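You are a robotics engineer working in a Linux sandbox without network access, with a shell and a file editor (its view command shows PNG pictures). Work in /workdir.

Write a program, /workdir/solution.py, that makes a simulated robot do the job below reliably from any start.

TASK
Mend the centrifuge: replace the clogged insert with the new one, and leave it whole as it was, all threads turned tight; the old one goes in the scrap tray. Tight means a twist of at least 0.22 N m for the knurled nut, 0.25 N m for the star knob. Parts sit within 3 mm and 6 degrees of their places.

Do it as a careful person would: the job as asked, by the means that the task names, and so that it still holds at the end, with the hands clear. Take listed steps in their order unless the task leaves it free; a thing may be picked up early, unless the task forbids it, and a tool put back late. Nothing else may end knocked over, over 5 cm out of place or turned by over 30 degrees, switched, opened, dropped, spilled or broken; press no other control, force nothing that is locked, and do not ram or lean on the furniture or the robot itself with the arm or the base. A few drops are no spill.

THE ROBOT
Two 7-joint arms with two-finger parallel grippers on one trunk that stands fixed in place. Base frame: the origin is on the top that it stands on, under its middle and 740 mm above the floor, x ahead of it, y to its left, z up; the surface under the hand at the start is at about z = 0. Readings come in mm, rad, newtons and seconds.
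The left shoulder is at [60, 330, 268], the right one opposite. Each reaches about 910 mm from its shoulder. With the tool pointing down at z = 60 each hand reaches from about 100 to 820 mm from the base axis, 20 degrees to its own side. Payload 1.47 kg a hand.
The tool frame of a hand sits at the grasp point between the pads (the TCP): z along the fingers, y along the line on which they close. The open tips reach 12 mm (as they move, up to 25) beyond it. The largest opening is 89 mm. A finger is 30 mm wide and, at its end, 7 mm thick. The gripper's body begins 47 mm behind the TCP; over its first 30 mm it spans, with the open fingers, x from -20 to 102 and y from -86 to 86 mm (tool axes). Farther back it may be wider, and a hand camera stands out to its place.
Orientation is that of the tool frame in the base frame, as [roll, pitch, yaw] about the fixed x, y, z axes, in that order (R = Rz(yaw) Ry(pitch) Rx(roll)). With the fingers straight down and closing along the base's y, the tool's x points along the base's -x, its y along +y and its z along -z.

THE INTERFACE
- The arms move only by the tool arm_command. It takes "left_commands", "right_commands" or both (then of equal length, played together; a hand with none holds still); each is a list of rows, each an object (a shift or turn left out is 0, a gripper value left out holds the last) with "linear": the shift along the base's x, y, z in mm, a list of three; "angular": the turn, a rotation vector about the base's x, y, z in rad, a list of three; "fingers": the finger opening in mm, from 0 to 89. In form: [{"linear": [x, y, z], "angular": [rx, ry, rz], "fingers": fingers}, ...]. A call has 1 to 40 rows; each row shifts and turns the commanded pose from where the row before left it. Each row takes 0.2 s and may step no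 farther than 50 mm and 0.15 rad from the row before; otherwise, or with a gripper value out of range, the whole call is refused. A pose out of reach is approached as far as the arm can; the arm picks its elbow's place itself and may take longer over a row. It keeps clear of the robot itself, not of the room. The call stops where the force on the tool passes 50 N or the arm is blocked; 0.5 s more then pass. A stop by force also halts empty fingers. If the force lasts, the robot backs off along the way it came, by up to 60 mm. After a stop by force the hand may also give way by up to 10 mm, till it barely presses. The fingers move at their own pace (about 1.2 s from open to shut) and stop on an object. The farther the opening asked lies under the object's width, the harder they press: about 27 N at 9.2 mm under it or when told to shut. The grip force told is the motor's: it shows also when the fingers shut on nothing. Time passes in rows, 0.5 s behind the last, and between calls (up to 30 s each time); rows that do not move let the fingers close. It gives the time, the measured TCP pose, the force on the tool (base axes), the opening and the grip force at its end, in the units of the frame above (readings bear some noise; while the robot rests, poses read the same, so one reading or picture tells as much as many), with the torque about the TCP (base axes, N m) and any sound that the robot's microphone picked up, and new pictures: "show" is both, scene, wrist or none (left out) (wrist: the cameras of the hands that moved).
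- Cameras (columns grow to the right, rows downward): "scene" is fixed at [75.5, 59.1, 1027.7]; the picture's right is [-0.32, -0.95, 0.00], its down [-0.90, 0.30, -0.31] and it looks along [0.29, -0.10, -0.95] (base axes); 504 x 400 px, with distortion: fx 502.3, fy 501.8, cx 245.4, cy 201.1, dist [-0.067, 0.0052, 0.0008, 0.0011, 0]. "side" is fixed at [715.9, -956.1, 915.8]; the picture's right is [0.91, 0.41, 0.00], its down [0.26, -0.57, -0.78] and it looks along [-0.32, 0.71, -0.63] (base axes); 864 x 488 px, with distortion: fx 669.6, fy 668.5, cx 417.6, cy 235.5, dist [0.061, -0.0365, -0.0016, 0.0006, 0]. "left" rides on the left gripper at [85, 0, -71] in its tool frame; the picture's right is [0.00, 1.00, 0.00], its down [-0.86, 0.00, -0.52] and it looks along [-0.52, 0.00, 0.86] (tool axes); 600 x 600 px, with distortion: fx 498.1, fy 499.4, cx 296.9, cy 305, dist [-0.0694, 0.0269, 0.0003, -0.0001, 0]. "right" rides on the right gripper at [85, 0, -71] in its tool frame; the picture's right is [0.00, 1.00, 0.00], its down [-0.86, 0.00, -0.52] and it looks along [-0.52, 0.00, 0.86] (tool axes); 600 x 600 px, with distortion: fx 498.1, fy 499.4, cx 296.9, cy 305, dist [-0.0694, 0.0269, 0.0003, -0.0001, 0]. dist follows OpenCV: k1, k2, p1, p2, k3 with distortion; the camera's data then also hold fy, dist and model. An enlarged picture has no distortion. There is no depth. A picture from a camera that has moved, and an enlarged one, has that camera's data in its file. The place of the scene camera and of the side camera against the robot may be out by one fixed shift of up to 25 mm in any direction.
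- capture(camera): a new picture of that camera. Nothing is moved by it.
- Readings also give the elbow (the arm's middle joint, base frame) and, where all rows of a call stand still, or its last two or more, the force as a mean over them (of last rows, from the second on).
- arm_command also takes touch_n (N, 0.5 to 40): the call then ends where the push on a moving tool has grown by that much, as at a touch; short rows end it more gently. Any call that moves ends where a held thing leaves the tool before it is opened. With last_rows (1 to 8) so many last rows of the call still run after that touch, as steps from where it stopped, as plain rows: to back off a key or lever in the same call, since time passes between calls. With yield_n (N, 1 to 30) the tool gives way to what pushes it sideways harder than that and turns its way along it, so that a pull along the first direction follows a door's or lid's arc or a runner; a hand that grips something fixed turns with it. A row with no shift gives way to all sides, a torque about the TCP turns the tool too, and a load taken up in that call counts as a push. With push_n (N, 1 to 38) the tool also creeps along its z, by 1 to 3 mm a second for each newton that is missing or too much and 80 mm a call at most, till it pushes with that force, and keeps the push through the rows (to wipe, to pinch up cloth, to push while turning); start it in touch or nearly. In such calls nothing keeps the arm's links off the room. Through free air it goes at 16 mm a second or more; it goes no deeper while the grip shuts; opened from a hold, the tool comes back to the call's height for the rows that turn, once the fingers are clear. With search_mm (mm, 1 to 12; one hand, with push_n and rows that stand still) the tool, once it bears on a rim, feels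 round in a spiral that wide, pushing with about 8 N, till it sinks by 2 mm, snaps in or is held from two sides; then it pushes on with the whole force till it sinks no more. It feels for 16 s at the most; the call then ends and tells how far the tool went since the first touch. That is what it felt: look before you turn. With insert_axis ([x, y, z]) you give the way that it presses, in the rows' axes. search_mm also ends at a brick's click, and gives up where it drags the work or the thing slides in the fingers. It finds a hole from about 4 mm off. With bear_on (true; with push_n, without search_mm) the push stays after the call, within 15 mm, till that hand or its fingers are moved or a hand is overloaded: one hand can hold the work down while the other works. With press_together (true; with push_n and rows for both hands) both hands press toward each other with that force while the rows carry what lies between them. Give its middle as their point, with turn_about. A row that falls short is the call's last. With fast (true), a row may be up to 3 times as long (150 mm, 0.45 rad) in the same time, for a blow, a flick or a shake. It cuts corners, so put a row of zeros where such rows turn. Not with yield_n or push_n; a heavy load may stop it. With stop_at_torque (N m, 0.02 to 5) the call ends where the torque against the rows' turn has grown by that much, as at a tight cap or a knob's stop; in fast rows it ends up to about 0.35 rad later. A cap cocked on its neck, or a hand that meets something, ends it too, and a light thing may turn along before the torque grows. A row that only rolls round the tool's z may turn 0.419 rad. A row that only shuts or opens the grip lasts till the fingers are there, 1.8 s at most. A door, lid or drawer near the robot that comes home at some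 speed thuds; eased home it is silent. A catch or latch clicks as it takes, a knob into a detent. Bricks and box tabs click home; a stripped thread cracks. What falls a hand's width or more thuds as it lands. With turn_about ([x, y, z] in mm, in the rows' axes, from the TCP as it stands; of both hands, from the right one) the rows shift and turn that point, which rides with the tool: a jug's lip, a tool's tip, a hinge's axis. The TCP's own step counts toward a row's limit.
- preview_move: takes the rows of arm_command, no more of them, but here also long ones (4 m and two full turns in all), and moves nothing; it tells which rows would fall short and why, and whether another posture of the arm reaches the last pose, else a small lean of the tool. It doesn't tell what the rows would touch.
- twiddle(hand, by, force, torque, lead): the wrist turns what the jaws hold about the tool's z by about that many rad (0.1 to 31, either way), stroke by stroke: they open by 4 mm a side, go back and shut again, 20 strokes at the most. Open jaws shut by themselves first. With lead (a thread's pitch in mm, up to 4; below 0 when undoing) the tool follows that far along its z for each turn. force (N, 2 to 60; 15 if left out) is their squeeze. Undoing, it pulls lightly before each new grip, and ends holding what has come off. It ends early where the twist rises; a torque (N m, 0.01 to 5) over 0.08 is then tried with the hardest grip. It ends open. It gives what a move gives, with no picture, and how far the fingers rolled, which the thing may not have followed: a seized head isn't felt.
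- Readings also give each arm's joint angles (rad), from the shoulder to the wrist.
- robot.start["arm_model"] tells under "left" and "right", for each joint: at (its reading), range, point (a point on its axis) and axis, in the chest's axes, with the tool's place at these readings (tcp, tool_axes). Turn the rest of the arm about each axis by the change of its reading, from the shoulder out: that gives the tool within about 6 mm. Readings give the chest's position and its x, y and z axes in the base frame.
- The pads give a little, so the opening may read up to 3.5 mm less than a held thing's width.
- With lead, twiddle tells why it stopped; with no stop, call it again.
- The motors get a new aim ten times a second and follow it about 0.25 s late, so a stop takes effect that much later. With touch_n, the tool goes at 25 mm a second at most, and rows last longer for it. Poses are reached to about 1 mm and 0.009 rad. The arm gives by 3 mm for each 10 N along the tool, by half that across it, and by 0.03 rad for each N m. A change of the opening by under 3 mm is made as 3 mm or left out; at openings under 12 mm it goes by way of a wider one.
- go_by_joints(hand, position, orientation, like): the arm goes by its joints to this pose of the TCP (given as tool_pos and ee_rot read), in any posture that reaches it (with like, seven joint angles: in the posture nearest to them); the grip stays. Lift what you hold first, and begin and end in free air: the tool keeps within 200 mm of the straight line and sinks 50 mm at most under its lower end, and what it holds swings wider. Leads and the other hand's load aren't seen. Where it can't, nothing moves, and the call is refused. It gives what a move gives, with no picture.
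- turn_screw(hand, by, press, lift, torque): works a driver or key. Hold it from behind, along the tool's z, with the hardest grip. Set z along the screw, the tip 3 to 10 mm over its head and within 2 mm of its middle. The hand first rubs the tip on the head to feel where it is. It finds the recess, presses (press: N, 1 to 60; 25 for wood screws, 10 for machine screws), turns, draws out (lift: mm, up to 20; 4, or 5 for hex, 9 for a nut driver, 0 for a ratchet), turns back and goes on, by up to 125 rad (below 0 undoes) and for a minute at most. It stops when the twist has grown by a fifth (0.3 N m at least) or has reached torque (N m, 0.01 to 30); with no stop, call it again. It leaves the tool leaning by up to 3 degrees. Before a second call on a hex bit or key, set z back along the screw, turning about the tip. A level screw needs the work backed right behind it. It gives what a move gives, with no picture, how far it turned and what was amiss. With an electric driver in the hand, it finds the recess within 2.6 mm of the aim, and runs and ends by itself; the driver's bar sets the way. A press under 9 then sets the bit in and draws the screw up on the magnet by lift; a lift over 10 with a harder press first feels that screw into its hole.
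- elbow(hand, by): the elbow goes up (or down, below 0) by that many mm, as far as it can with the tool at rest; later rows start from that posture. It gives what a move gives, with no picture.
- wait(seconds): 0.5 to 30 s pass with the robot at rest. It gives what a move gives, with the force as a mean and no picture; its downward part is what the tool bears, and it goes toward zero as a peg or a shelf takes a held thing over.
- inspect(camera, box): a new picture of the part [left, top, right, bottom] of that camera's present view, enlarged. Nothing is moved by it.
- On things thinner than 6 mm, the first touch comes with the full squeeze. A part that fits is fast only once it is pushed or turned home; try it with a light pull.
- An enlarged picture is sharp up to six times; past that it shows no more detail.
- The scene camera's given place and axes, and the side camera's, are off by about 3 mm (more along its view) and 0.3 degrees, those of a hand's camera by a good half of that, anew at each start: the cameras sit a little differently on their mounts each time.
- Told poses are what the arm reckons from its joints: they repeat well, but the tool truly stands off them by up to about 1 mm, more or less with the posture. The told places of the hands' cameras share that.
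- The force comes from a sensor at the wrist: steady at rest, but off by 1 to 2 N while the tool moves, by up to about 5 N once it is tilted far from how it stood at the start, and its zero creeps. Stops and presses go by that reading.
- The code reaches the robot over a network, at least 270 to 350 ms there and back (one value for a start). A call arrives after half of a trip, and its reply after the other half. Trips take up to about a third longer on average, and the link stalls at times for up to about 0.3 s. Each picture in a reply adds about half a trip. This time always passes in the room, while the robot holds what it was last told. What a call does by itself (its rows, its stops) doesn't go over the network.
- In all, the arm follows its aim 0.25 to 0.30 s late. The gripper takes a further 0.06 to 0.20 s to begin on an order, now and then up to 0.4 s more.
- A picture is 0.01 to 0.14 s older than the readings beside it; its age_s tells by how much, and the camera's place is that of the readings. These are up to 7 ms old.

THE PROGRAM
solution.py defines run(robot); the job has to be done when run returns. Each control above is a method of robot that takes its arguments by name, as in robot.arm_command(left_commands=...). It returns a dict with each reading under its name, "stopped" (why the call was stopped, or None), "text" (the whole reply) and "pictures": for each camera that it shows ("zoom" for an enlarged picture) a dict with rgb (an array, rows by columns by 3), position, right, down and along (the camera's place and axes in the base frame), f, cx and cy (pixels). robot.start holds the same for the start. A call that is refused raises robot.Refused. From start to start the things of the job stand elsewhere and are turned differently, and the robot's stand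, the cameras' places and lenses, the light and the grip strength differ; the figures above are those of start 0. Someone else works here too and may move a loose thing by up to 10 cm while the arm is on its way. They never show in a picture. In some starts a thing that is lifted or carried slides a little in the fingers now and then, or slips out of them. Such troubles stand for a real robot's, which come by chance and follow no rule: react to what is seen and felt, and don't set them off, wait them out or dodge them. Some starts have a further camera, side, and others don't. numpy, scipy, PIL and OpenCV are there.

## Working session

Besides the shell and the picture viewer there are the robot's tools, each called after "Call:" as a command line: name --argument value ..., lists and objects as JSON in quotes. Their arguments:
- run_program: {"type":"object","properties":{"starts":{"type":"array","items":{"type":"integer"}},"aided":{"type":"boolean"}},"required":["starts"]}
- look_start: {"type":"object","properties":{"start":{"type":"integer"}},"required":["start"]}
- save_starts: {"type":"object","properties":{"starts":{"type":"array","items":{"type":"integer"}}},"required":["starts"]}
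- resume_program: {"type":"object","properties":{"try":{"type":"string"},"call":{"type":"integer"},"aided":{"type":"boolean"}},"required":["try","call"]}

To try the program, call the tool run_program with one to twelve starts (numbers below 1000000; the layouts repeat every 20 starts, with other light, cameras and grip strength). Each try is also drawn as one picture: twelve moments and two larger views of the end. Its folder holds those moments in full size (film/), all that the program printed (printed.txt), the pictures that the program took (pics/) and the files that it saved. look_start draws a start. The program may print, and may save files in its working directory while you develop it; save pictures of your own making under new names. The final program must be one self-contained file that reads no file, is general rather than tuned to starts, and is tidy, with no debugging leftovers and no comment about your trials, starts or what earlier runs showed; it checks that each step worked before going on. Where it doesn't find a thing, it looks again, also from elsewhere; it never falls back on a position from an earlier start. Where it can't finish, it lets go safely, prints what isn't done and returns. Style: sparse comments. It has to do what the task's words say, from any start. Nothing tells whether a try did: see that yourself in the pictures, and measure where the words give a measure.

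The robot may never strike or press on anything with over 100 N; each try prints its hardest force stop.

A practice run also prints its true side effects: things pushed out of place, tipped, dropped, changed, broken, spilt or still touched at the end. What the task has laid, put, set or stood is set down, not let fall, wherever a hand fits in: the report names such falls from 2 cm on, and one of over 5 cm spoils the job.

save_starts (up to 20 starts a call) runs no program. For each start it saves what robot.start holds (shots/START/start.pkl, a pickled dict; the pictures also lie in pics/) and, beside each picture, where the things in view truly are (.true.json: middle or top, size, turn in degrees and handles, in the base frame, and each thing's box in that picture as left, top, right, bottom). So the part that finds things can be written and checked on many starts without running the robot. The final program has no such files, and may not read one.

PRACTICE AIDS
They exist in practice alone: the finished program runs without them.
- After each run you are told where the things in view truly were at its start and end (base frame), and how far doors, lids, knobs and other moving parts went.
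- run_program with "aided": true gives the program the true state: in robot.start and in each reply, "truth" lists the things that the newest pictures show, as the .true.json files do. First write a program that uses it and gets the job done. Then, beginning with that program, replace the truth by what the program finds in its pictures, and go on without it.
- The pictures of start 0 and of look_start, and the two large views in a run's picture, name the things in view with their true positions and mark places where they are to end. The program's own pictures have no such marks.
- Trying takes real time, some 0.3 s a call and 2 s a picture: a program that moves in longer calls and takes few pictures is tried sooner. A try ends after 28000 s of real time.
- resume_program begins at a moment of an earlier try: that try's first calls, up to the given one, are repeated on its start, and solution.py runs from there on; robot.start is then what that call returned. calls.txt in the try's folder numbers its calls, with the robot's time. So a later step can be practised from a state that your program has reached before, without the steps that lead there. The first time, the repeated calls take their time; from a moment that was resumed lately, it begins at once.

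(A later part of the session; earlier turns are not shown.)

```bash
cd /workdir; cat src/d_job.py
```

```text
# ---------------------------------------------------------------- the job

class Job:
    SURE, FOUND = 0.4, 0.55
    SURVEY = ((330, 230), (380, 0), (430, -250), (400, -480))
    ELSEWHERE = ((230, 80), (520, 120), (260, -180), (580, -380), (250, 330), (280, -620))

    def __init__(self, robot):
        self.hand, self.helper = Hand(robot, "right"), Hand(robot, "left")
        self.parts = make_parts()
        *self.stack, self.old, self.new = self.parts
        self.cone = self.stack[-1]
        self.table = Table(self.parts)
        self.rooms, self.seats, self.azimuths, self.earlier = {}, {}, {}, {}
        self.stance, self.failed = (np.zeros(3), 0.0), []
        self.steps = ([("take off", self.park, part) for part in self.stack] + [("scrap", self.scrap, self.old)]
                      + [("fit", self.install, part) for part in [self.new] + self.stack[::-1]])

    def run(self):
        self.stow(self.helper)
        self.persist(self.survey)
        self.plan()
        while self.steps:
            self.persist(*self.steps[0][1:])
            self.steps.pop(0)
        self.stow(self.hand)

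    def persist(self, step, *part):
        self.failed = []
        for attempt in range(10):
            try:
                if attempt and part:
                    self.recover(*part)
                return step(*part)
            except Mishap as mishap:
                trouble = mishap
                self.failed.append(self.stance)
                print(f"{trouble}; looking again")
        raise Failure(trouble)

    def give_up(self):
        """Puts down whatever is held and takes the hands away."""
        for hand in (self.hand, self.helper):
            with suppress(Mishap, Failure):
                self.back_off(hand)
                if hand.load:
                    self.stand(hand, hand.load.grasp)
            with suppress(Mishap, Failure):
                if hand.load:
                    hand.feel(0, 5)
                    hand.release(hand.grasp.opening)
                self.stow(hand)

    # ---- getting about

    def travel(self, hand, stances, tilt, hover=0.0, opening=None):
        """Goes to above the first (tcp, azimuth) that the arm can get to; tells whether there was one."""
        def failures(stance):
            return sum(gap(tcp, stance[0]) < 40 and abs(azimuth - stance[1]) < 40 for tcp, azimuth in self.failed) // 2

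        def attempt():
            for tcp, azimuth in sorted(stances, key=failures)[:12]:
                poses = self.table.route(hand, tcp + hover * UP, azimuth, tilt, opening)
                if poses and hand.can_follow(poses + [(tcp, azimuth, tilt)]):
                    self.stance = tcp, azimuth
                    hand.follow(poses, opening)
                    if -35 < tilt <= 0:
                        hand.raise_elbow()
                    return True
            return False

        return attempt() or bool(stances) and hand.unwind() and attempt()

    def stow(self, hand):
        bearing = 70.0 if hand is self.helper else -25.0
        goal = at(hand.shoulder + 430 * heading(bearing), 420)
        roll = np.clip(hand.azimuth - hand.neutral(hand.position), -140, 140)
        stances = [(goal, hand.neutral(goal) + r) for r in (roll, roll / 2, 0)]
        if gap(hand.position, goal) > 20 and not self.travel(hand, stances, 0.0):
            raise Failure(f"the {hand.side} arm cannot be put aside")

    def overlook(self, xy, height=420):
        """A picture straight down on a place."""
        hand, point = self.hand, at(xy, 0)
        far = np.clip(gap(point, hand.shoulder) - 36, 250, 590)
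        goals = [at(hand.shoulder + r * heading(hand.bearing(point) - aside), height)
                 for aside in (0, 12, 24) for r in (far, (far + 420) / 2, 420)]
        opening = None if hand.load else 89
        if not self.travel(hand, [(goal, hand.neutral(goal)) for goal in goals], -31.0, opening=opening):
            raise Mishap("no view of the table can be reached")
        hand.rest()
        view = hand.look()
        return view.without(hand.load.shape, hand.carried) if hand.load else view

    def over_spindle(self, part, foot, hover):
        hand, grasp = self.hand, part.grasp
        relief = self.table.relief([part], spindle=False)
        azimuths = self.table.azimuths(hand, at(foot, part.seat), grasp, relief) if grasp.tilt else [hand.neutral(foot)]
        azimuths.sort(key=lambda azimuth: abs(azimuth - self.azimuths.get(grasp.tilt, azimuth)))
        stances = [(grasp.tcp(at(foot, part.seat), a), a) for a in azimuths]
        if not self.travel(hand, stances, grasp.tilt, hover, None if hand.load else grasp.opening):
            raise Mishap(f"there is no way to the spindle for the {part.name}")
        self.azimuths.setdefault(grasp.tilt, hand.azimuth)

    def back_off(self, hand):
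        """Lifts the hand out of whatever it was at; lets go of a part that is stuck."""
        if hand.grasp and not hand.load:
            hand.fingers(hand.grasp.opening)
        if hand.position[2] < 380 and not hand.feel(hand.position[2] + 25, 15) and hand.load:
            hand.load.pose = hand.carried
            hand.release(hand.grasp.opening)

    # ---- finding things

    def survey(self):
        hand, table = self.hand, self.table
        views, knobs = [], []
        for spots in (self.SURVEY, self.ELSEWHERE):
            for spot in spots:
                views.append(self.overlook(spot))
                knobs.append(self.find_knob(views[-1]))
            knob = max(knobs, key=lambda pose: pose.support)
            self.set_axis(knob)
            table.tray, self.new.pose = self.find_tray(views), self.find_upright(views, self.new, 0.72)
            if knob.support > 0.5 and table.tray and self.new.pose:
                break
        else:
            raise Mishap("the centrifuge, the new insert and the scrap tray were not all found")
        self.earlier = {spot: table.blanked(view, []) for spot, view in zip(self.SURVEY + self.ELSEWHERE, views)}
        above = min(views, key=lambda view: gap(view.eye, table.axis))
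        table.chart(views, match([table.blanked(above, [])], PLATE, upright(table.axis), 5))
        self.over_spindle(self.stack[0], table.axis, 55)
        middle, round_about = hand.azimuth - hand.wrist, []
        hand.go(at(table.axis, 250))
        for turn in (-120, 0, 120):
            hand.roll(middle + turn - hand.azimuth)
            hand.rest()
            round_about.append(hand.look())
        knob = calibrate(round_about, knob)
        if knob.support < self.SURE:
            hand.mount[:] = 0
            raise Mishap("the star knob does not show on the centrifuge")
        self.set_axis(knob)

    def set_axis(self, knob):
        self.table.axis = at(knob.foot, 0)
        for part in self.stack + [self.old]:
            part.pose = upright(at(knob.foot, part.seat), knob.yaw)

    @staticmethod
    def find_knob(view):
        """The knob, where it sits on the outer cover."""
        fits = []
        for cover in sweep(view, COVER, upright(at(view.eye, COVER_SEAT)), 300, 3):
            knob = match([view], KNOB, upright(at(cover.foot, KNOB_SEAT)), 8, count=1)
            cover = refine([view.without(KNOB, knob)], COVER, cover)
            fits.append(replace(knob, support=min(knob.support, cover.support) * (gap(knob.foot, cover.foot) < 5)))
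        return max(fits, key=lambda pose: pose.support)

    def find_tray(self, views):
        fits = []
        for view in views:
            yellow = (view.green - np.median(view.green) > 0.22) & (view.warmth > np.median(view.warmth)) & ~view.covered
            count, _, stats, middles = cv2.connectedComponentsWithStats(np.uint8(yellow))
            if count > 1 and stats[1:, 4].max() > 4000:
                middle = view.on_level(middles[1 + stats[1:, 4].argmax()], 15)[0]
                fit = match([view], TRAY, upright(at(middle, 0)), 45)
                fits.append(replace(fit, support=fit.support * min(1, 0.3 + support(view, TRAY, fit)[1])))
        return max([fit for fit in fits if fit.support > self.FOUND], key=lambda pose: pose.support, default=None)

    def find_upright(self, views, part, least):
        fits = [match([self.table.blanked(view, [part, self.hand.load])], part.shape, upright(at(view.eye, 0)), 320, count=4)
                for view in views]
        return max([fit for fit in fits if fit.support > least], key=lambda pose: pose.support, default=None)

    def find_on_spindle(self, part):
        axis, half = self.table.axis, (SPINDLE_TIP - part.seat) / 2
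        self.over_spindle(part, axis, SPINDLE_TIP + 60 - part.seat - part.grasp.height)
        pose = match([self.hand.look()], part.shape, upright(at(axis, part.seat + half)), half + 2, "xyz",
                     np.array([UP, 0.03 * self.hand.axes[:, 1]]))
        if pose.support > self.FOUND and gap(pose.foot, axis) < 6 and pose.foot[2] > part.seat - 3:
            return pose
        return None

    def leads(self, part, spot):
        """Where a lost part may be, by a look from above: standing somewhere, or where the table has changed."""
        view, shape = self.table.blanked(self.overlook(spot), [part, self.hand.load]), part.shape
        fits = [match([view], shape, upright(at(view.eye, 0)), 320, count=4)]
        if spot in self.earlier:
            places = view.blobs(view.change_since(self.earlier[spot]), shape)
            fits += [match_fallen([view], shape, at(place, 0), 10 + 0.6 * shape.radius) for place in places[:4]]
        fits = sorted([fit for fit in fits if fit.support > 0.5], key=lambda fit: -fit.support)
        return [fit.place(shape.height / 2 * UP) for fit in fits]

    def examine(self, part, place):
        """How a part lies at a place, by two close looks; None if it is not there."""
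        hand, table = self.hand, self.table
        aside = (30 + part.shape.radius / 2) * heading(hand.bearing(place) + 90)
        views = [table.blanked(self.overlook(place + side, 220 + part.shape.height), [part, hand.load])
                 for side in (aside, -aside)]
        floor = TRAY_FLOOR * table.in_tray(upright(at(place, 0)))
        pose = match_fallen(views, part.shape, at(place, floor), 15)
        if pose.support < self.FOUND:
            return None
        return upright(at(pose.foot, floor), pose.yaw) if pose.lean < 6 and pose.foot[2] < floor + 4 else pose

    def search(self, part):
        table, last = self.table, part.pose
        try:
            if gap(last.foot, table.axis) < 60 and not self.hand.load:
                part.pose = upright(at(table.axis, min(last.foot[2], SPINDLE_TIP)), last.yaw)
                part.pose = self.find_on_spindle(part)
                if part.pose:
                    return
            part.pose = None
            for spot in (tuple(last.foot[:2]), *self.SURVEY, *self.ELSEWHERE):
                for place in self.leads(part, spot):
                    part.pose = self.examine(part, place)
                    if part.pose:
                        return
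            raise Failure(f"the {part.name} is lost")
        finally:
            part.pose = part.pose or last

    def sight(self, hand, part, reach, free="xy"):
        """Looks for a part close to where it should be."""
        pose = match([hand.look()], part.shape, part.pose, reach, "xyz" if free == "xy" and hand.tilt > 10 else free)
        if pose.support < self.SURE or np.linalg.norm(pose.foot - part.pose.foot) > reach + 4:
            raise Mishap(f"the {part.name} is not where it was")
        if free == "xy":
            pose.foot[2] = part.pose.foot[2]
        part.pose = pose
        return pose

    def sight_load(self, hand):
        """Measures how the part sits in the fingers."""
        part, expected = hand.load, hand.carried
        pads = expected.own(hand.position + (finger_reach(hand.opening) - 6) * hand.axes[:, 2])[2]
        pose = match_held(hand.look(), part.shape, expected, np.clip(pads, 2, part.shape.height - 5))
        if pose.support > self.SURE:
            hand.carry(part, pose)
            if pose.axes[:, 2] @ expected.axes[:, 2] < np.cos(np.radians(8)):
                hand.level_load()
                raise Mishap(f"the {part.name} has swung in the fingers")

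    def recover(self, part):
        """Gets the hands clear and brings the places of the things round about up to date."""
        hand, table = self.hand, self.table
        for arm in (hand, self.helper):
            self.back_off(arm)
        if self.helper.load:
            self.stand(self.helper, part.grasp)
        self.stow(self.helper)
        if not hand.load:
            self.search(part)
        view = self.overlook(hand.position if hand.load else part.pose.foot)
        table.tray = self.find_tray([view]) or table.tray
        for other in self.parts:
            if other is not part and not table.on_spindle(other.pose) and gap(other.pose.foot, view.eye) < 170:
                shown = table.blanked(view, [other, hand.load])
                if (support(shown, other.shape, other.pose)[1] > 0.7
                        and match([shown], other.shape, other.pose, 5).support < self.SURE):
                    self.search(other)

    # ---- planning

    def plan(self):
        """Keeps room free for the slanted grasps, before anything is put down."""
        hand, table, cone, slant = self.hand, self.table, self.cone, self.new.grasp
        stripped = table.relief(self.stack + [self.old])
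        for key, foot, relief in ((None, self.old.pose.foot, table.relief(spindle=False)),
                                  (self.old, at(table.tray.foot, TRAY_FLOOR), stripped),
                                  (self.new, self.new.pose.foot, table.relief(self.parts))):
            self.rooms[key] = [slant.room(foot, a) for a in table.azimuths(hand, foot, slant, relief)[:2]]
        for spot in self.spots(cone, [(hand, cone.grasp)], stripped)[:1]:
            room = cone.grasp.room(spot, table.azimuths(hand, spot, cone.grasp, stripped)[0])
            self.rooms[cone] = [np.vstack([room, spot + cone.shape.radius * heading(np.arange(0, 360, 30))])]

    def spots(self, part, uses, relief):
        """Free places for a part that spare as much of the planned room as can be."""
        for count in (2, 1, 0):
            needed = [room for key, rooms in self.rooms.items() if key is not part for room in rooms[:count]]
            spots = self.table.free_spots(part, uses, needed, relief)
            if spots:
                return spots
        return []

    # ---- taking and putting

    def pick_up(self, hand, part, grasp, margin=8):
        """Takes a loose part; tells whether there was a way to it."""
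        free = "xy" if self.table.stands_free(part) else "xyzabc"
        level = part.shape.extent(part.pose)[1] + (45 if grasp.tilt else 55)
        hover = level - part.foot(grasp)[2] - grasp.height
        if not self.travel(hand, self.table.approaches(hand, part, grasp, margin), grasp.tilt, hover, grasp.opening):
            self.table.shunned.append(part.pose.foot)
            return False
        hand.grasp = grasp
        if not hand.feel(level, 6):
            raise Mishap(f"something stands in the way to the {part.name}")
        self.sight(hand, part, 15, free)
        if part.shape is KNOB and not part.tumbled:
            hand.roll(nearest(part.pose.yaw, hand.azimuth, 60) - hand.azimuth)
        tcp = grasp.tcp(part.foot(grasp), hand.azimuth)
        hand.settle(at(tcp, hand.position[2]))
        if not hand.feel(tcp[2], 5):
            raise Mishap(f"the fingers met something at the {part.name}")
        if not part.tumbled:
            self.sight(hand, part, 5, free)
            hand.settle(grasp.tcp(part.foot(grasp), hand.azimuth))
        hand.close_on(part, part.pose)
        hand.go(hand.position + (20 + part.shape.height * part.tumbled) * UP, 10)
        if part.pose.lean > 8:
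            hand.level_load()
            self.sight_load(hand)
        return True

    def set_down(self, hand, spots, relief):
        """Puts the held part down on the first spot that can be reached."""
        part, grasp = hand.load, hand.grasp
        for spot in spots:
            if self.travel(hand, self.table.landings(hand, spot, relief)[:12 // len(spots) + 2], grasp.tilt, 45):
                break
        else:
            raise Mishap(f"there is no way to put the {part.name} down")

        def height():
            return min(part.shape.extent(hand.carried)[0], hand.position[2] - grasp.height + grasp.low) - spot[2]

        self.sight_load(hand)
        touch = hand.position[2] - height()
        hand.feel(touch - 6, 4, [(touch - 7, touch + 8)])
        if height() > 4:
            self.sight_load(hand)
            if height() > 4:
                raise Mishap(f"something is under the {part.name}")
        pose = hand.carried
        part.pose = upright(at(pose.foot, spot[2]), pose.yaw) if pose.lean < 60 else pose
        hand.release(grasp.opening)
        self.sight(hand, part, 6 + pose.lean / 5, "xyzabc" if part.tumbled else "xy")
        hand.go(at(hand.position, max(part.shape.extent(part.pose)[1] + 40, hand.position[2] + 20)), 20)

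    def stand(self, hand, wanted):
        """Stands the held part where the working hand can take it again with the wanted grasp."""
        relief = self.table.relief([hand.load])
        spots = self.spots(hand.load, {(hand, hand.grasp), (self.hand, wanted)}, relief)
        if not spots:
            raise Failure(f"there is no room for the {hand.load.name}")
        self.set_down(hand, spots[:4], relief)

    def take_off(self, part):
        """Lifts the topmost part off the spindle."""
        hand, grasp, foot = self.hand, part.grasp, part.pose.foot
        self.over_spindle(part, foot, SPINDLE_TIP + 35 - part.seat - grasp.height + 25 * bool(grasp.tilt))
        hand.grasp = grasp
        tcp = grasp.tcp(foot, hand.azimuth)
        hand.settle(at(tcp, hand.position[2]))
        if not hand.feel(tcp[2], 6):
            raise Mishap(f"the fingers met something at the {part.name}")
        seen = self.sight(hand, part, 4, "xyz")
        self.seats.setdefault(part.shape, seen.foot)
        part.pose = replace(seen, foot=at(seen.foot if grasp.tilt else self.table.axis, foot[2]))
        hand.settle(grasp.tcp(part.pose.foot, hand.azimuth))
        if part.torque:
            self.unscrew(part)
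        else:
            hand.close_on(part, part.pose)
        if not hand.feel(hand.position[2] + 10, 14):
            raise Mishap(f"the {part.name} does not come off")
        hand.go(hand.position + (SPINDLE_TIP + 20 - hand.carried.foot[2]) * UP, 20)

    def put_on(self, part):
        """Lowers the held part over the spindle, feeling round where it catches; tells whether it came to rest."""
        hand, seat = self.hand, self.seats[part.shape]
        self.over_spindle(part, seat, SPINDLE_TIP + 20 - part.seat)
        self.sight_load(hand)
        hand.settle(hand.position + at(seat, SPINDLE_TIP + 15) - hand.carried.foot)
        rest = part.seat + 10 * bool(part.torque)
        bore = {COVER: 120, BOWL: 70, CONE: 11}.get(part.shape, 0)
        deepest, offsets = hand.position + 10 * UP, []
        while True:
            above = hand.position[2] - hand.carried.foot[2]
            hand.feel(rest + above - 5, 5, [(above + NUT_SEAT - bore - 5, above + SPINDLE_TIP - bore + 6),
                                            (above + rest - 5, above + rest + 6)])
            deeper = hand.position[2] < deepest[2] - 1
            if deeper and rest + 2.2 < hand.carried.foot[2] < rest + 12:
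                self.sight_load(hand)
            if hand.carried.foot[2] < rest + (2.2 if deeper or offsets else 5):
                part.pose = replace(hand.carried, foot=at(self.table.axis, hand.carried.foot[2]))
                return True
            if deeper:
                deepest = hand.position
                offsets = [r * heading(720 * k / n) for r, n in ((1.3, 5), (2.8, 9)) for k in range(n)]
            elif offsets:
                hand.go(hand.position + 3 * UP)
                hand.settle(at(deepest + offsets.pop(0), hand.position[2]))
            else:
                return False

    # ---- threads

    def stroke_ends(self, part):
        """The lowest and highest azimuth for a grip that the wrist allows."""
        middle = self.hand.azimuth - self.hand.wrist
        if part.shape is not KNOB:
            return middle - 150, middle + 150
        return nearest(part.pose.yaw, middle - 128, 60), nearest(part.pose.yaw, middle + 128, 60)

    def is_threaded(self):
        """Tries the held part with a light pull."""
        hand, z = self.hand, self.hand.position[2]
        hand.send([{"linear": [0, 0, 3.5]}, {}])
        caught = hand.position[2] < z + 1.4
        if caught:
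            hand.send([{"linear": [0, 0, -3.5]}])
        return caught

    def unscrew(self, part):
        hand = self.hand
        for _ in range(16):
            low, high = self.stroke_ends(part)
            hand.roll(low - hand.azimuth)
            hand.close_on(part, part.pose)
            if not hand.roll(high - low, PITCH * (high - low) / 360):
                raise Mishap(f"the {part.name} does not turn")
            part.pose = hand.carried
            if part.pose.foot[2] > part.seat + 6.5 and not self.is_threaded():
                return
            hand.release(part.grasp.opening)
        raise Mishap(f"the {part.name} does not come off its thread")

    def start_thread(self, part):
        """Turns the held part onto its thread; tells whether it took."""
        hand = self.hand
        for _ in range(4):
            hand.go(hand.position + 2 * UP)
            low, high = self.stroke_ends(part)
            hand.roll(high - hand.azimuth)
            hand.feel(hand.position[2] - 12, 3, [(0, 400)])
            hand.roll(low - high, pace=12, push_n=4, stop_at_torque=0.15)
            hand.send([{"linear": [0, 0, 1.2]}])
            part.pose = hand.carried
            if self.is_threaded():
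                return True
        return False

    def screw_down(self, part):
        """Tight is where a fresh grip meets the full twist at once again. The last nip makes up for the spring-back."""
        hand, stops = self.hand, 0
        for _ in range(20):
            hand.release(part.grasp.opening)
            low, high = self.stroke_ends(part)
            hand.roll(high - hand.azimuth)
            hand.settle(part.grasp.tcp(at(self.table.axis, part.pose.foot[2]), 0))
            hand.close_on(part, part.pose)
            if stops == 2:
                hand.roll(-part.nip, pace=part.nip / 3.5)
                part.pose = hand.carried
                return
            pace = 4 if stops else 8 if part.pose.foot[2] < part.seat + 3.5 else 23
            if hand.roll(low - high, PITCH * (low - high) / 360, pace, stop_at_torque=part.torque):
                stops = 0
            else:
                stops = stops + 1 if high - hand.azimuth < 30 else 1
            part.pose = hand.carried
        raise Mishap(f"the {part.name} does not get tight")

    # ---- the steps

    def park(self, part):
        hand = self.hand
        if not hand.load and self.table.on_spindle(part.pose):
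            self.take_off(part)
        if hand.load:
            self.stand(hand, part.grasp)
        self.set_free(part, part.grasp)

    def scrap(self, part):
        hand, table = self.hand, self.table
        if not hand.load and table.in_tray(part.pose):
            return
        spot, relief = at(table.tray.foot, TRAY_FLOOR), table.relief([part])
        if not hand.load and table.on_spindle(part.pose):
            self.take_off(part)
        if not hand.load or not table.azimuths(hand, spot, hand.grasp, relief):
            self.fetch(part, replace(part.grasp, opening=82, tilt=0))
        self.set_down(hand, [spot], relief)
        table.tray = self.find_tray([self.overlook(spot)]) or table.tray
        if not table.in_tray(part.pose):
            raise Mishap(f"the {part.name} is not in the tray")

    def shift(self, part, wanted):
        """Puts a part somewhere that leaves room for the wanted grasp."""
        relief = self.table.relief([part])
        for margin, hand, grasp in product((8, 4), (self.hand, self.helper), part.grasps()):
            uses = [(hand, grasp), (self.hand, wanted)]
            if self.table.approaches(hand, part, grasp, margin) and self.spots(part, uses, relief):
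                self.stow(self.hand if hand is self.helper else self.helper)
                if self.pick_up(hand, part, grasp, margin):
                    self.stand(hand, wanted)
                    self.stow(self.helper)
                    return
        raise Mishap(f"there is no way to the {part.name}")

    def set_free(self, part, wanted):
        """Gets a loose part onto its foot, a quarter turn at a time, and onto the open table."""
        for _ in range(4):
            if self.table.stands_free(part):
                return
            self.shift(part, wanted)
        raise Mishap(f"the {part.name} does not stand")

    def fetch(self, part, grasp):
        """Gets a part into the hand, square and with the given grasp."""
        hand = self.hand
        if hand.load and hand.grasp != grasp:
            self.stand(hand, grasp)
        if hand.load:
            return
        if self.table.on_spindle(part.pose):
            self.take_off(part)
            return
        for _ in range(3):
            self.set_free(part, grasp)
            if self.pick_up(hand, part, grasp):
                return
            self.shift(part, grasp)
        raise Mishap(f"there is no way to the {part.name}")

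    def install(self, part):
        hand, axis = self.hand, self.table.axis
        if not hand.load and not part.torque and self.table.on_spindle(part.pose) and part.pose.foot[2] < part.seat + 2:
            return
        self.fetch(part, part.grasp)
        if not self.put_on(part) or part.torque and not self.start_thread(part):
            self.stand(hand, part.grasp)
            raise Mishap(f"the {part.name} does not go on")
        if part.torque:
            self.screw_down(part)
        hand.release(part.grasp.opening)
        part.pose = seated = upright(at(axis, part.seat), part.pose.yaw)
        if abs(self.sight(hand, part, 4, "xyz").foot[2] - self.seats[part.shape][2]) > 2.5:
            raise Mishap(f"the {part.name} is not home")
        part.pose = seated
        hand.go(at(hand.position, max(SPINDLE_TIP + 45, hand.position[2] + 25)), 30)


def run(robot):
    job = Job(robot)
    try:
        job.run()
        print("The centrifuge is mended.")
    except (Failure, Mishap, robot.Refused) as trouble:
        print(f"Stopped: {trouble}. Not done:", ", ".join(f"{verb} the {part.name}" for verb, _, part in job.steps))
        job.give_up()
```

```bash
cd /workdir; cat src/c_table.py
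```

```text
# ---------------------------------------------------------------- the table

@dataclass(frozen=True)
class Grasp:
    """The shut fingers stand width apart and end low above the part's foot."""
    width: float
    low: float
    opening: float
    tilt: float = 0.0
    PAD = 19  # from the middle of a slanted pad down to its corner

    @property
    def height(self):
        lean = np.radians(self.tilt)
        return self.low + finger_reach(self.width) * np.cos(lean) + 15 * abs(np.sin(lean))

    def tcp(self, foot, azimuth):
        lean = np.radians(self.tilt)
        back = finger_reach(self.width) * np.sin(lean) - 15 * np.sign(lean) * (np.cos(lean) - 1 + abs(self.tilt) / 45)
        return foot + self.height * UP - back * heading(azimuth)

    def room(self, foot, azimuth):
        """The underside of the open gripper."""
        return self.tcp(foot, azimuth) + underside(gripper_points(self.opening) @ orient(azimuth, self.tilt).T)


@dataclass(eq=False)
class Part:
    """waist is the width and height to take it by when it has tumbled; nip is the last turn, once it is tight."""
    name: str
    shape: Lathe
    seat: float
    grasp: Grasp
    waist: tuple
    torque: float = 0.0
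    nip: float = 0.0
    pose: Pose = None

    @property
    def tumbled(self):
        return self.pose.lean > 20

    def grasps(self):
        """Other ways to take hold, for a cramped place or a tumbled part."""
        if self.tumbled:
            width, level = self.waist
            return [Grasp(width, level - Grasp.PAD, min(width + 28, 89), tilt) for tilt in (45, -45, 25, -25, 0)]
        return [Grasp(self.grasp.width, self.grasp.low + rise, self.grasp.width + 18, tilt)
                for rise in (0, 5) for tilt in (0, 20, -20, 35, -35)]

    def foot(self, grasp):
        """Where it would have to stand upright to be taken in the same way as it must be now."""
        if self.tumbled:
            waist = self.pose.place((grasp.low + grasp.PAD) * UP)
            return at(waist, max(waist[2] - grasp.PAD, max(self.shape.extent(self.pose)[0], 0) + 2.5) - grasp.low)
        neck = self.pose.place(grasp.low * UP)
        return at(neck, max(neck[2] - grasp.low, 0))


def make_parts():
    """The stack from the top down, then the new insert. The deep parts are held aslant, beside the spindle."""
    return [Part("star knob", KNOB, KNOB_SEAT, Grasp(42.4, 3.4, 72), (42.4, 20), torque=0.25, nip=13),
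            Part("outer cover", COVER, COVER_SEAT, Grasp(42, 129.4, 68), (42, 147)),
            Part("thrust collar", COLLAR, 135, Grasp(29, 1.8, 55), (29, 15)),
            Part("knurled nut", NUT, NUT_SEAT, Grasp(37, 2.8, 60), (37, 18), torque=0.22, nip=60),
            Part("rotor cover", BOWL, 38, Grasp(36, 78.8, 60), (73, 45)),
            Part("separator cone", CONE, 85, Grasp(30, 12.4, 55, 45), (60, 1)),
            Part("clogged insert", INSERT, 40, Grasp(64, 11, 89, 45), (64, 25)),
            Part("new insert", INSERT, 40, Grasp(64, 11, 89, 45), (64, 25))]


class Relief:
    """Heights above the table on a grid, and how far things stay clear of them."""
    CELL, CORNER, SIZE = 5.0, np.array([-250.0, -950.0]), (250, 380)
    XY = CORNER + CELL * np.stack(np.meshgrid(*map(np.arange, SIZE), indexing="ij"), axis=-1)

    def __init__(self, heights=None):
        self.heights = np.zeros(self.SIZE) if heights is None else heights.copy()
        self.levels = self.distances = None

    @classmethod
    def cells(cls, points):
        index = np.clip((points[..., :2] - cls.CORNER) / cls.CELL + 0.5, 0, np.array(cls.SIZE) - 1).astype(np.int32)
        return index[..., 0], index[..., 1]

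    @classmethod
    def within(cls, centre, radius):
        return np.hypot(cls.XY[..., 0] - centre[0], cls.XY[..., 1] - centre[1]) <= radius

    def lift(self, where, height):
        self.heights[where] = np.maximum(self.heights[where], height)

    def clearance(self, points):
        """Level distance from a set of points to whatever stands as high as they do."""
        if self.levels is None:
            self.levels = np.unique(self.heights[self.heights > 0])
            self.distances = np.array([cv2.distanceTransform(np.uint8(self.heights < level), cv2.DIST_L2, 5)
                                       for level in self.levels] + [np.full(self.SIZE, 200, np.float32)]) * self.CELL
        return self.distances[(np.searchsorted(self.levels, points[..., 2] - 2), *self.cells(points))].min(axis=-1)


def underside(points):
    """Keeps the lowest point of each small column."""
    points = points[np.argsort(points[:, 2])]
    return points[np.unique(np.round(points[:, :2] / 12), axis=0, return_index=True)[1]]


def turned(points, azimuths):
    c, s = heading(azimuths)[..., :1], heading(azimuths)[..., 1:2]
    return np.stack([c * points[:, 0] - s * points[:, 1], s * points[:, 0] + c * points[:, 1], 0 * c + points[:, 2]], -1)


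class Table:
    """What is known of the things on the table."""
    TALL = 290.0
    POSTS = ((-10, 0, 42), (60, 330, 85), (60, -330, 85))  # x, y, radius: the mast and the arms' feet
    MAST_FOOT = ((0, 0, 62, 65), (50, 0, 46, 125))  # x, y, radius, height
    FOREARM = ((70, 55, 72), (140, 20, 85))  # how far behind and below the wrist it may be, and how wide

    def __init__(self, parts):
        self.parts, self.axis, self.tray = parts, None, None
        self.fixed = np.zeros(Relief.SIZE)
        self.colour, self.shunned = None, []

    def bare(self, view):
        """The pixels that show the table's top."""
        warmth, green = view.warmth - self.colour[0], view.green - self.colour[1]
        return (warmth > -0.05 - 0.32 * abs(self.colour[0])) & (warmth < 0.35) & (np.abs(green) < 0.07)

    def chart(self, views, plate):
        """Takes whatever hides the table's top, and is no known thing, for a tall obstacle."""
        self.colour = [np.median(np.concatenate([getattr(view, k)[~view.covered] for view in views]))
                       for k in ("warmth", "green")]
        floor = np.dstack([Relief.XY, np.zeros(Relief.SIZE)])
        seen, bare = np.zeros((2, *Relief.SIZE), bool)
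        known = Relief.within(self.axis, PLATE.radius + 10) | Relief.within((20, 0), 130)
        things = [(part.shape, part.pose) for part in self.parts if part.pose] + [(TRAY, self.tray)]
        for view in views:
            row, col, shown = view.lookup(floor)
            seen |= shown
            bare |= shown & self.bare(view)[row, col]
            for shape, pose in things:
                known |= shown & view.outline_mask(view.edges_of(shape, pose, 6)[0], 7)[row, col]
        strange = cv2.morphologyEx(np.uint8(seen & ~bare & ~known), cv2.MORPH_OPEN, np.ones((3, 3), np.uint8))
        relief = Relief()
        relief.lift(~seen & ~known, 60)
        relief.lift(cv2.morphologyEx(strange, cv2.MORPH_CLOSE, np.ones((9, 9), np.uint8)) > 0, self.TALL)
        for x, y, radius, height in self.MAST_FOOT:
            relief.lift(Relief.within((x, y), radius), height)
        u, v = np.moveaxis(np.abs(plate.own(floor)), -1, 0)[:2]
        slab, bolts, fittings = (u < 81) & (v < 63), np.hypot(u - 68, v - 50) < 9, (u < 75) & (v < 11)
        for where, height in ((slab, 6), (bolts, 11), (fittings, 23), (Relief.within(self.axis, 55), 28)):
            relief.lift(where, height)
        self.fixed = relief.heights

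    def on_spindle(self, pose):
        return gap(pose.foot, self.axis) < 12 and pose.foot[2] > 20

    def in_tray(self, pose):
        return np.abs(self.tray.own(pose.place(20 * UP))[:2]).max() < TRAY.half[0] - 20 and pose.foot[2] < 40

    def stands_free(self, part):
        """Tells whether a part surely stands on its foot on the table, and on nothing else."""
        pose = part.pose
        return (pose.lean < 8 and not self.in_tray(pose)
                and self.relief([part]).clearance(at(pose.foot, 3)[None]) > part.shape.radius + 2)

    def blanked(self, view, skip):
        """The view without the known parts, so that they are not taken for another."""
        view = view.without(BASE, upright(self.axis))
        for part in self.parts:
            if part.pose and part not in skip:
                view = view.without(part.shape, part.pose)
        return view

    def relief(self, skip=(), stray=0.0, spindle=True, posts=True):
        """stray widens the loose things, which someone may have moved."""
        relief = Relief(self.fixed)
        if spindle and self.axis is not None:
            relief.lift(Relief.within(self.axis, 39), 40)
            relief.lift(Relief.within(self.axis, 13), SPINDLE_TIP)
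        for x, y, radius in self.POSTS:
            if posts:
                relief.lift(Relief.within((x, y), radius), 600)
        if self.tray:
            out = np.abs((Relief.XY - self.tray.foot[:2]) @ self.tray.axes[:2, :2]).max(axis=-1) - TRAY.half[0]
            relief.lift((out < 2 + stray) & (out > -6 - stray), TRAY.height)
        for part in self.parts:
            if part.pose and part not in skip and (spindle or not self.on_spindle(part.pose)):
                pose, shape = part.pose, part.shape
                ends = pose.place(np.linspace(0, shape.height, 4)[:, None] * UP)
                top = shape.extent(pose)[1]
                for end in ends:
                    relief.lift(Relief.within(end, shape.radius + 2 + (0 if self.on_spindle(pose) else stray)), round(top))
        return relief

    def route(self, hand, goal, azimuth, tilt, opening=None):
        """Poses that lead up, round the shoulder and to above goal; None if a post is in the way."""
        start = hand.position
        far = [gap(p, hand.shoulder) for p in (start, goal)]
        bearing = [hand.bearing(p) for p in (start, goal)]
        roll = [hand.azimuth - bearing[0], azimuth - bearing[1]]
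        s = np.linspace(0, 1, 200)
        tilts = np.interp(s, [0, 1], [hand.tilt, tilt])
        if abs(roll[1] - roll[0]) > 70 and max(hand.tilt, tilt) > 10:
            tilts = np.interp(s, [0, 0.3, 0.7, 1], [hand.tilt, 0, 0, tilt])
            roll = np.interp(s, [0.15 * (hand.tilt > 10), 1 - 0.15 * (tilt > 10)], roll)
        else:
            roll = np.interp(s, [0, 1], roll)
        bearing = np.interp(s, [0, 1], bearing)
        path = np.c_[(hand.shoulder + np.interp(s, [0, 1], far)[:, None] * heading(bearing))[:, :2], bearing + roll, tilts]
        effort = np.r_[0, np.cumsum(np.hypot(*np.diff(path[:, :2], axis=0).T).clip(1e-6) / 40
                                    + np.hypot(*np.diff(path[:, 2:], axis=0).T) / 7.5)]
        marks = np.linspace(0, effort[-1], int(effort[-1]) + 2)
        path = np.stack([np.interp(marks, effort, column) for column in path.T], axis=1)
        points = hand.points(opening)
        swept = np.array([at(pose, 0) + points @ orient(*pose[2:]).T for pose in path])
        for x, y, radius in self.POSTS:
            if y * hand.sign <= 0 and np.hypot(swept[1:, :, 0] - x, swept[1:, :, 1] - y).min() < radius - 10:
                return None
        relief = self.relief([hand.load], stray=100, posts=False)
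        relief.heights[Relief.within(hand.shoulder, 130)] = 0
        heights = cv2.dilate(relief.heights, np.ones((5, 5), np.uint8))[Relief.cells(swept)]
        need = maximum_filter1d((heights + 18 - swept[..., 2]).max(axis=1), 5)
        need = np.maximum(need, np.linspace(start[2], goal[2], len(path)))
        levels = np.minimum(np.maximum.accumulate(need), np.maximum.accumulate(need[::-1])[::-1])
        poses = [(at(pose, z), *pose[2:]) for pose, z in zip(path, levels)]
        return poses if levels[0] > start[2] + 0.5 else poses[1:]

    def stances(self, hand, feet, grasp, relief, margin=8, facing=None):
        """For each foot: azimuths to work from, and a mark for each that is below zero where it won't do."""
        rolls = np.arange(-150, 151, 15.0)
        awkward = np.abs(np.abs(rolls) - 100) / 8 if grasp.tilt > 30 else np.abs(rolls) / 30
        azimuths = hand.neutral(feet)[:, None] + rolls
        if facing is not None:
            azimuths = nearest(facing, azimuths, 15)
        tcp = grasp.tcp(feet[:, None], azimuths)
        points = hand.points(grasp.opening) if grasp is hand.grasp else gripper_points(grasp.opening)
        points = underside(points @ orient(0, grasp.tilt).T)
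        clear = np.stack([relief.clearance(tcp[:, k, None] + turned(points, azimuths[:, k]))
                          for k in range(len(rolls))], axis=1)
        usable = hand.reaches(tcp, azimuths, grasp.tilt) & hand.reaches(tcp + 130 * UP, azimuths, grasp.tilt)
        if grasp.tilt:
            wrist = tcp - 247 * pointing(azimuths, grasp.tilt)
            inward, things = heading(hand.bearing(wrist) + 180), Relief(relief.heights * (relief.heights <= self.TALL))
            for back, drop, radius in self.FOREARM:
                usable &= things.clearance((wrist + back * inward - drop * UP)[..., None, :]) > radius
        return azimuths, np.where(usable & (clear >= margin), 20 + np.minimum(clear, 40) - awkward, -1)

    def azimuths(self, hand, foot, grasp, relief, margin=8, facing=None):
        azimuths, marks = self.stances(hand, foot[None], grasp, relief, margin, facing)
        return [azimuths[0, k] for k in np.argsort(-marks[0]) if marks[0, k] > 0]

    def approaches(self, hand, part, grasp, margin=8):
        """Stances to take a loose part from. One that lies is taken along its axis, from the side of its top."""
        foot, relief, top = part.foot(grasp), self.relief([part]), part.pose.axes[:, 2]
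        if part.tumbled and part.pose.lean < 165:
            facing = np.degrees(np.arctan2(top[1], top[0])) + 180 * (grasp.tilt > 0)
            azimuths = [azimuth for azimuth in self.azimuths(hand, foot, grasp, relief, margin, facing)
                        if abs(nearest(facing, azimuth, 360 if grasp.tilt else 180) - azimuth) < 1]
        elif part.shape is KNOB:
            azimuths = [azimuth for azimuth in self.azimuths(hand, foot, grasp, relief, margin, part.pose.yaw)
                        if abs(nearest(part.pose.yaw, azimuth, 60) - azimuth) < 1]
        else:
            azimuths = self.azimuths(hand, foot, grasp, relief, margin)
        return [(grasp.tcp(foot, azimuth), azimuth) for azimuth in azimuths]

    def landings(self, hand, spot, relief):
        """Stances to put the held part down from. One that is laid on its side has to be taken again aslant."""
        grasp = hand.grasp
        azimuths, top = self.azimuths(hand, spot, grasp, relief), hand.load_at(grasp.tilt).axes[0, 2]
        if abs(top) > 0.85:
            again = self.azimuths(hand, spot, Grasp(grasp.width, 5, 89, -45 * np.sign(top)), relief)
            azimuths.sort(key=lambda azimuth: (again + [azimuth]).index(azimuth))
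        return [(grasp.tcp(spot, azimuth), azimuth) for azimuth in azimuths]

    def free_spots(self, part, uses, needed, relief):
        """Places to stand a part, best first, where each (hand, grasp) in uses can get at it."""
        feet = np.array([(x, y, 0.0) for x in np.arange(100, 700, 25) for y in np.arange(-750, 600, 25)])
        room = relief.clearance(feet[:, None]) - part.shape.radius
        good = room > 35
        for points in needed:
            low = points[points[:, 2] < part.shape.height + 20]
            if len(low):
                good &= np.linalg.norm(feet[:, None, :2] - low[:, :2], axis=2).min(axis=1) > part.shape.radius + 25
        for foot in self.shunned:
            good &= np.linalg.norm(feet - foot, axis=1) > 60
        for hand, _ in uses:
            good &= np.abs(np.hypot(*(feet - hand.shoulder)[:, :2].T) - 440) < 190
        feet, room = feet[good], room[good]
        marks = np.minimum(room, 70) - 0.12 * np.hypot(*(feet - self.axis)[:, :2].T)
        marks += 0.25 * np.minimum(relief.clearance(feet[:, None] + 200 * UP), 160)
        start = self.axis + 100 * unit(feet - self.axis)
        way = np.moveaxis(np.linspace(start, feet, 12), 0, 1) + 12 * UP
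        marks += 0.5 * np.minimum(relief.clearance(way) - part.shape.radius, 0)
        for hand, grasp in uses:
            stances = self.stances(hand, feet, grasp, relief)[1]
            marks += np.where(stances.max(axis=1) > 0, stances.max(axis=1), -1e6) + 5 * np.minimum((stances > 0).sum(axis=1), 5)
            marks -= 0.25 * np.maximum(np.hypot(*(feet - hand.shoulder)[:, :2].T) - 500, 0)
        return [feet[k] for k in np.argsort(-marks) if marks[k] > -1e5]
```

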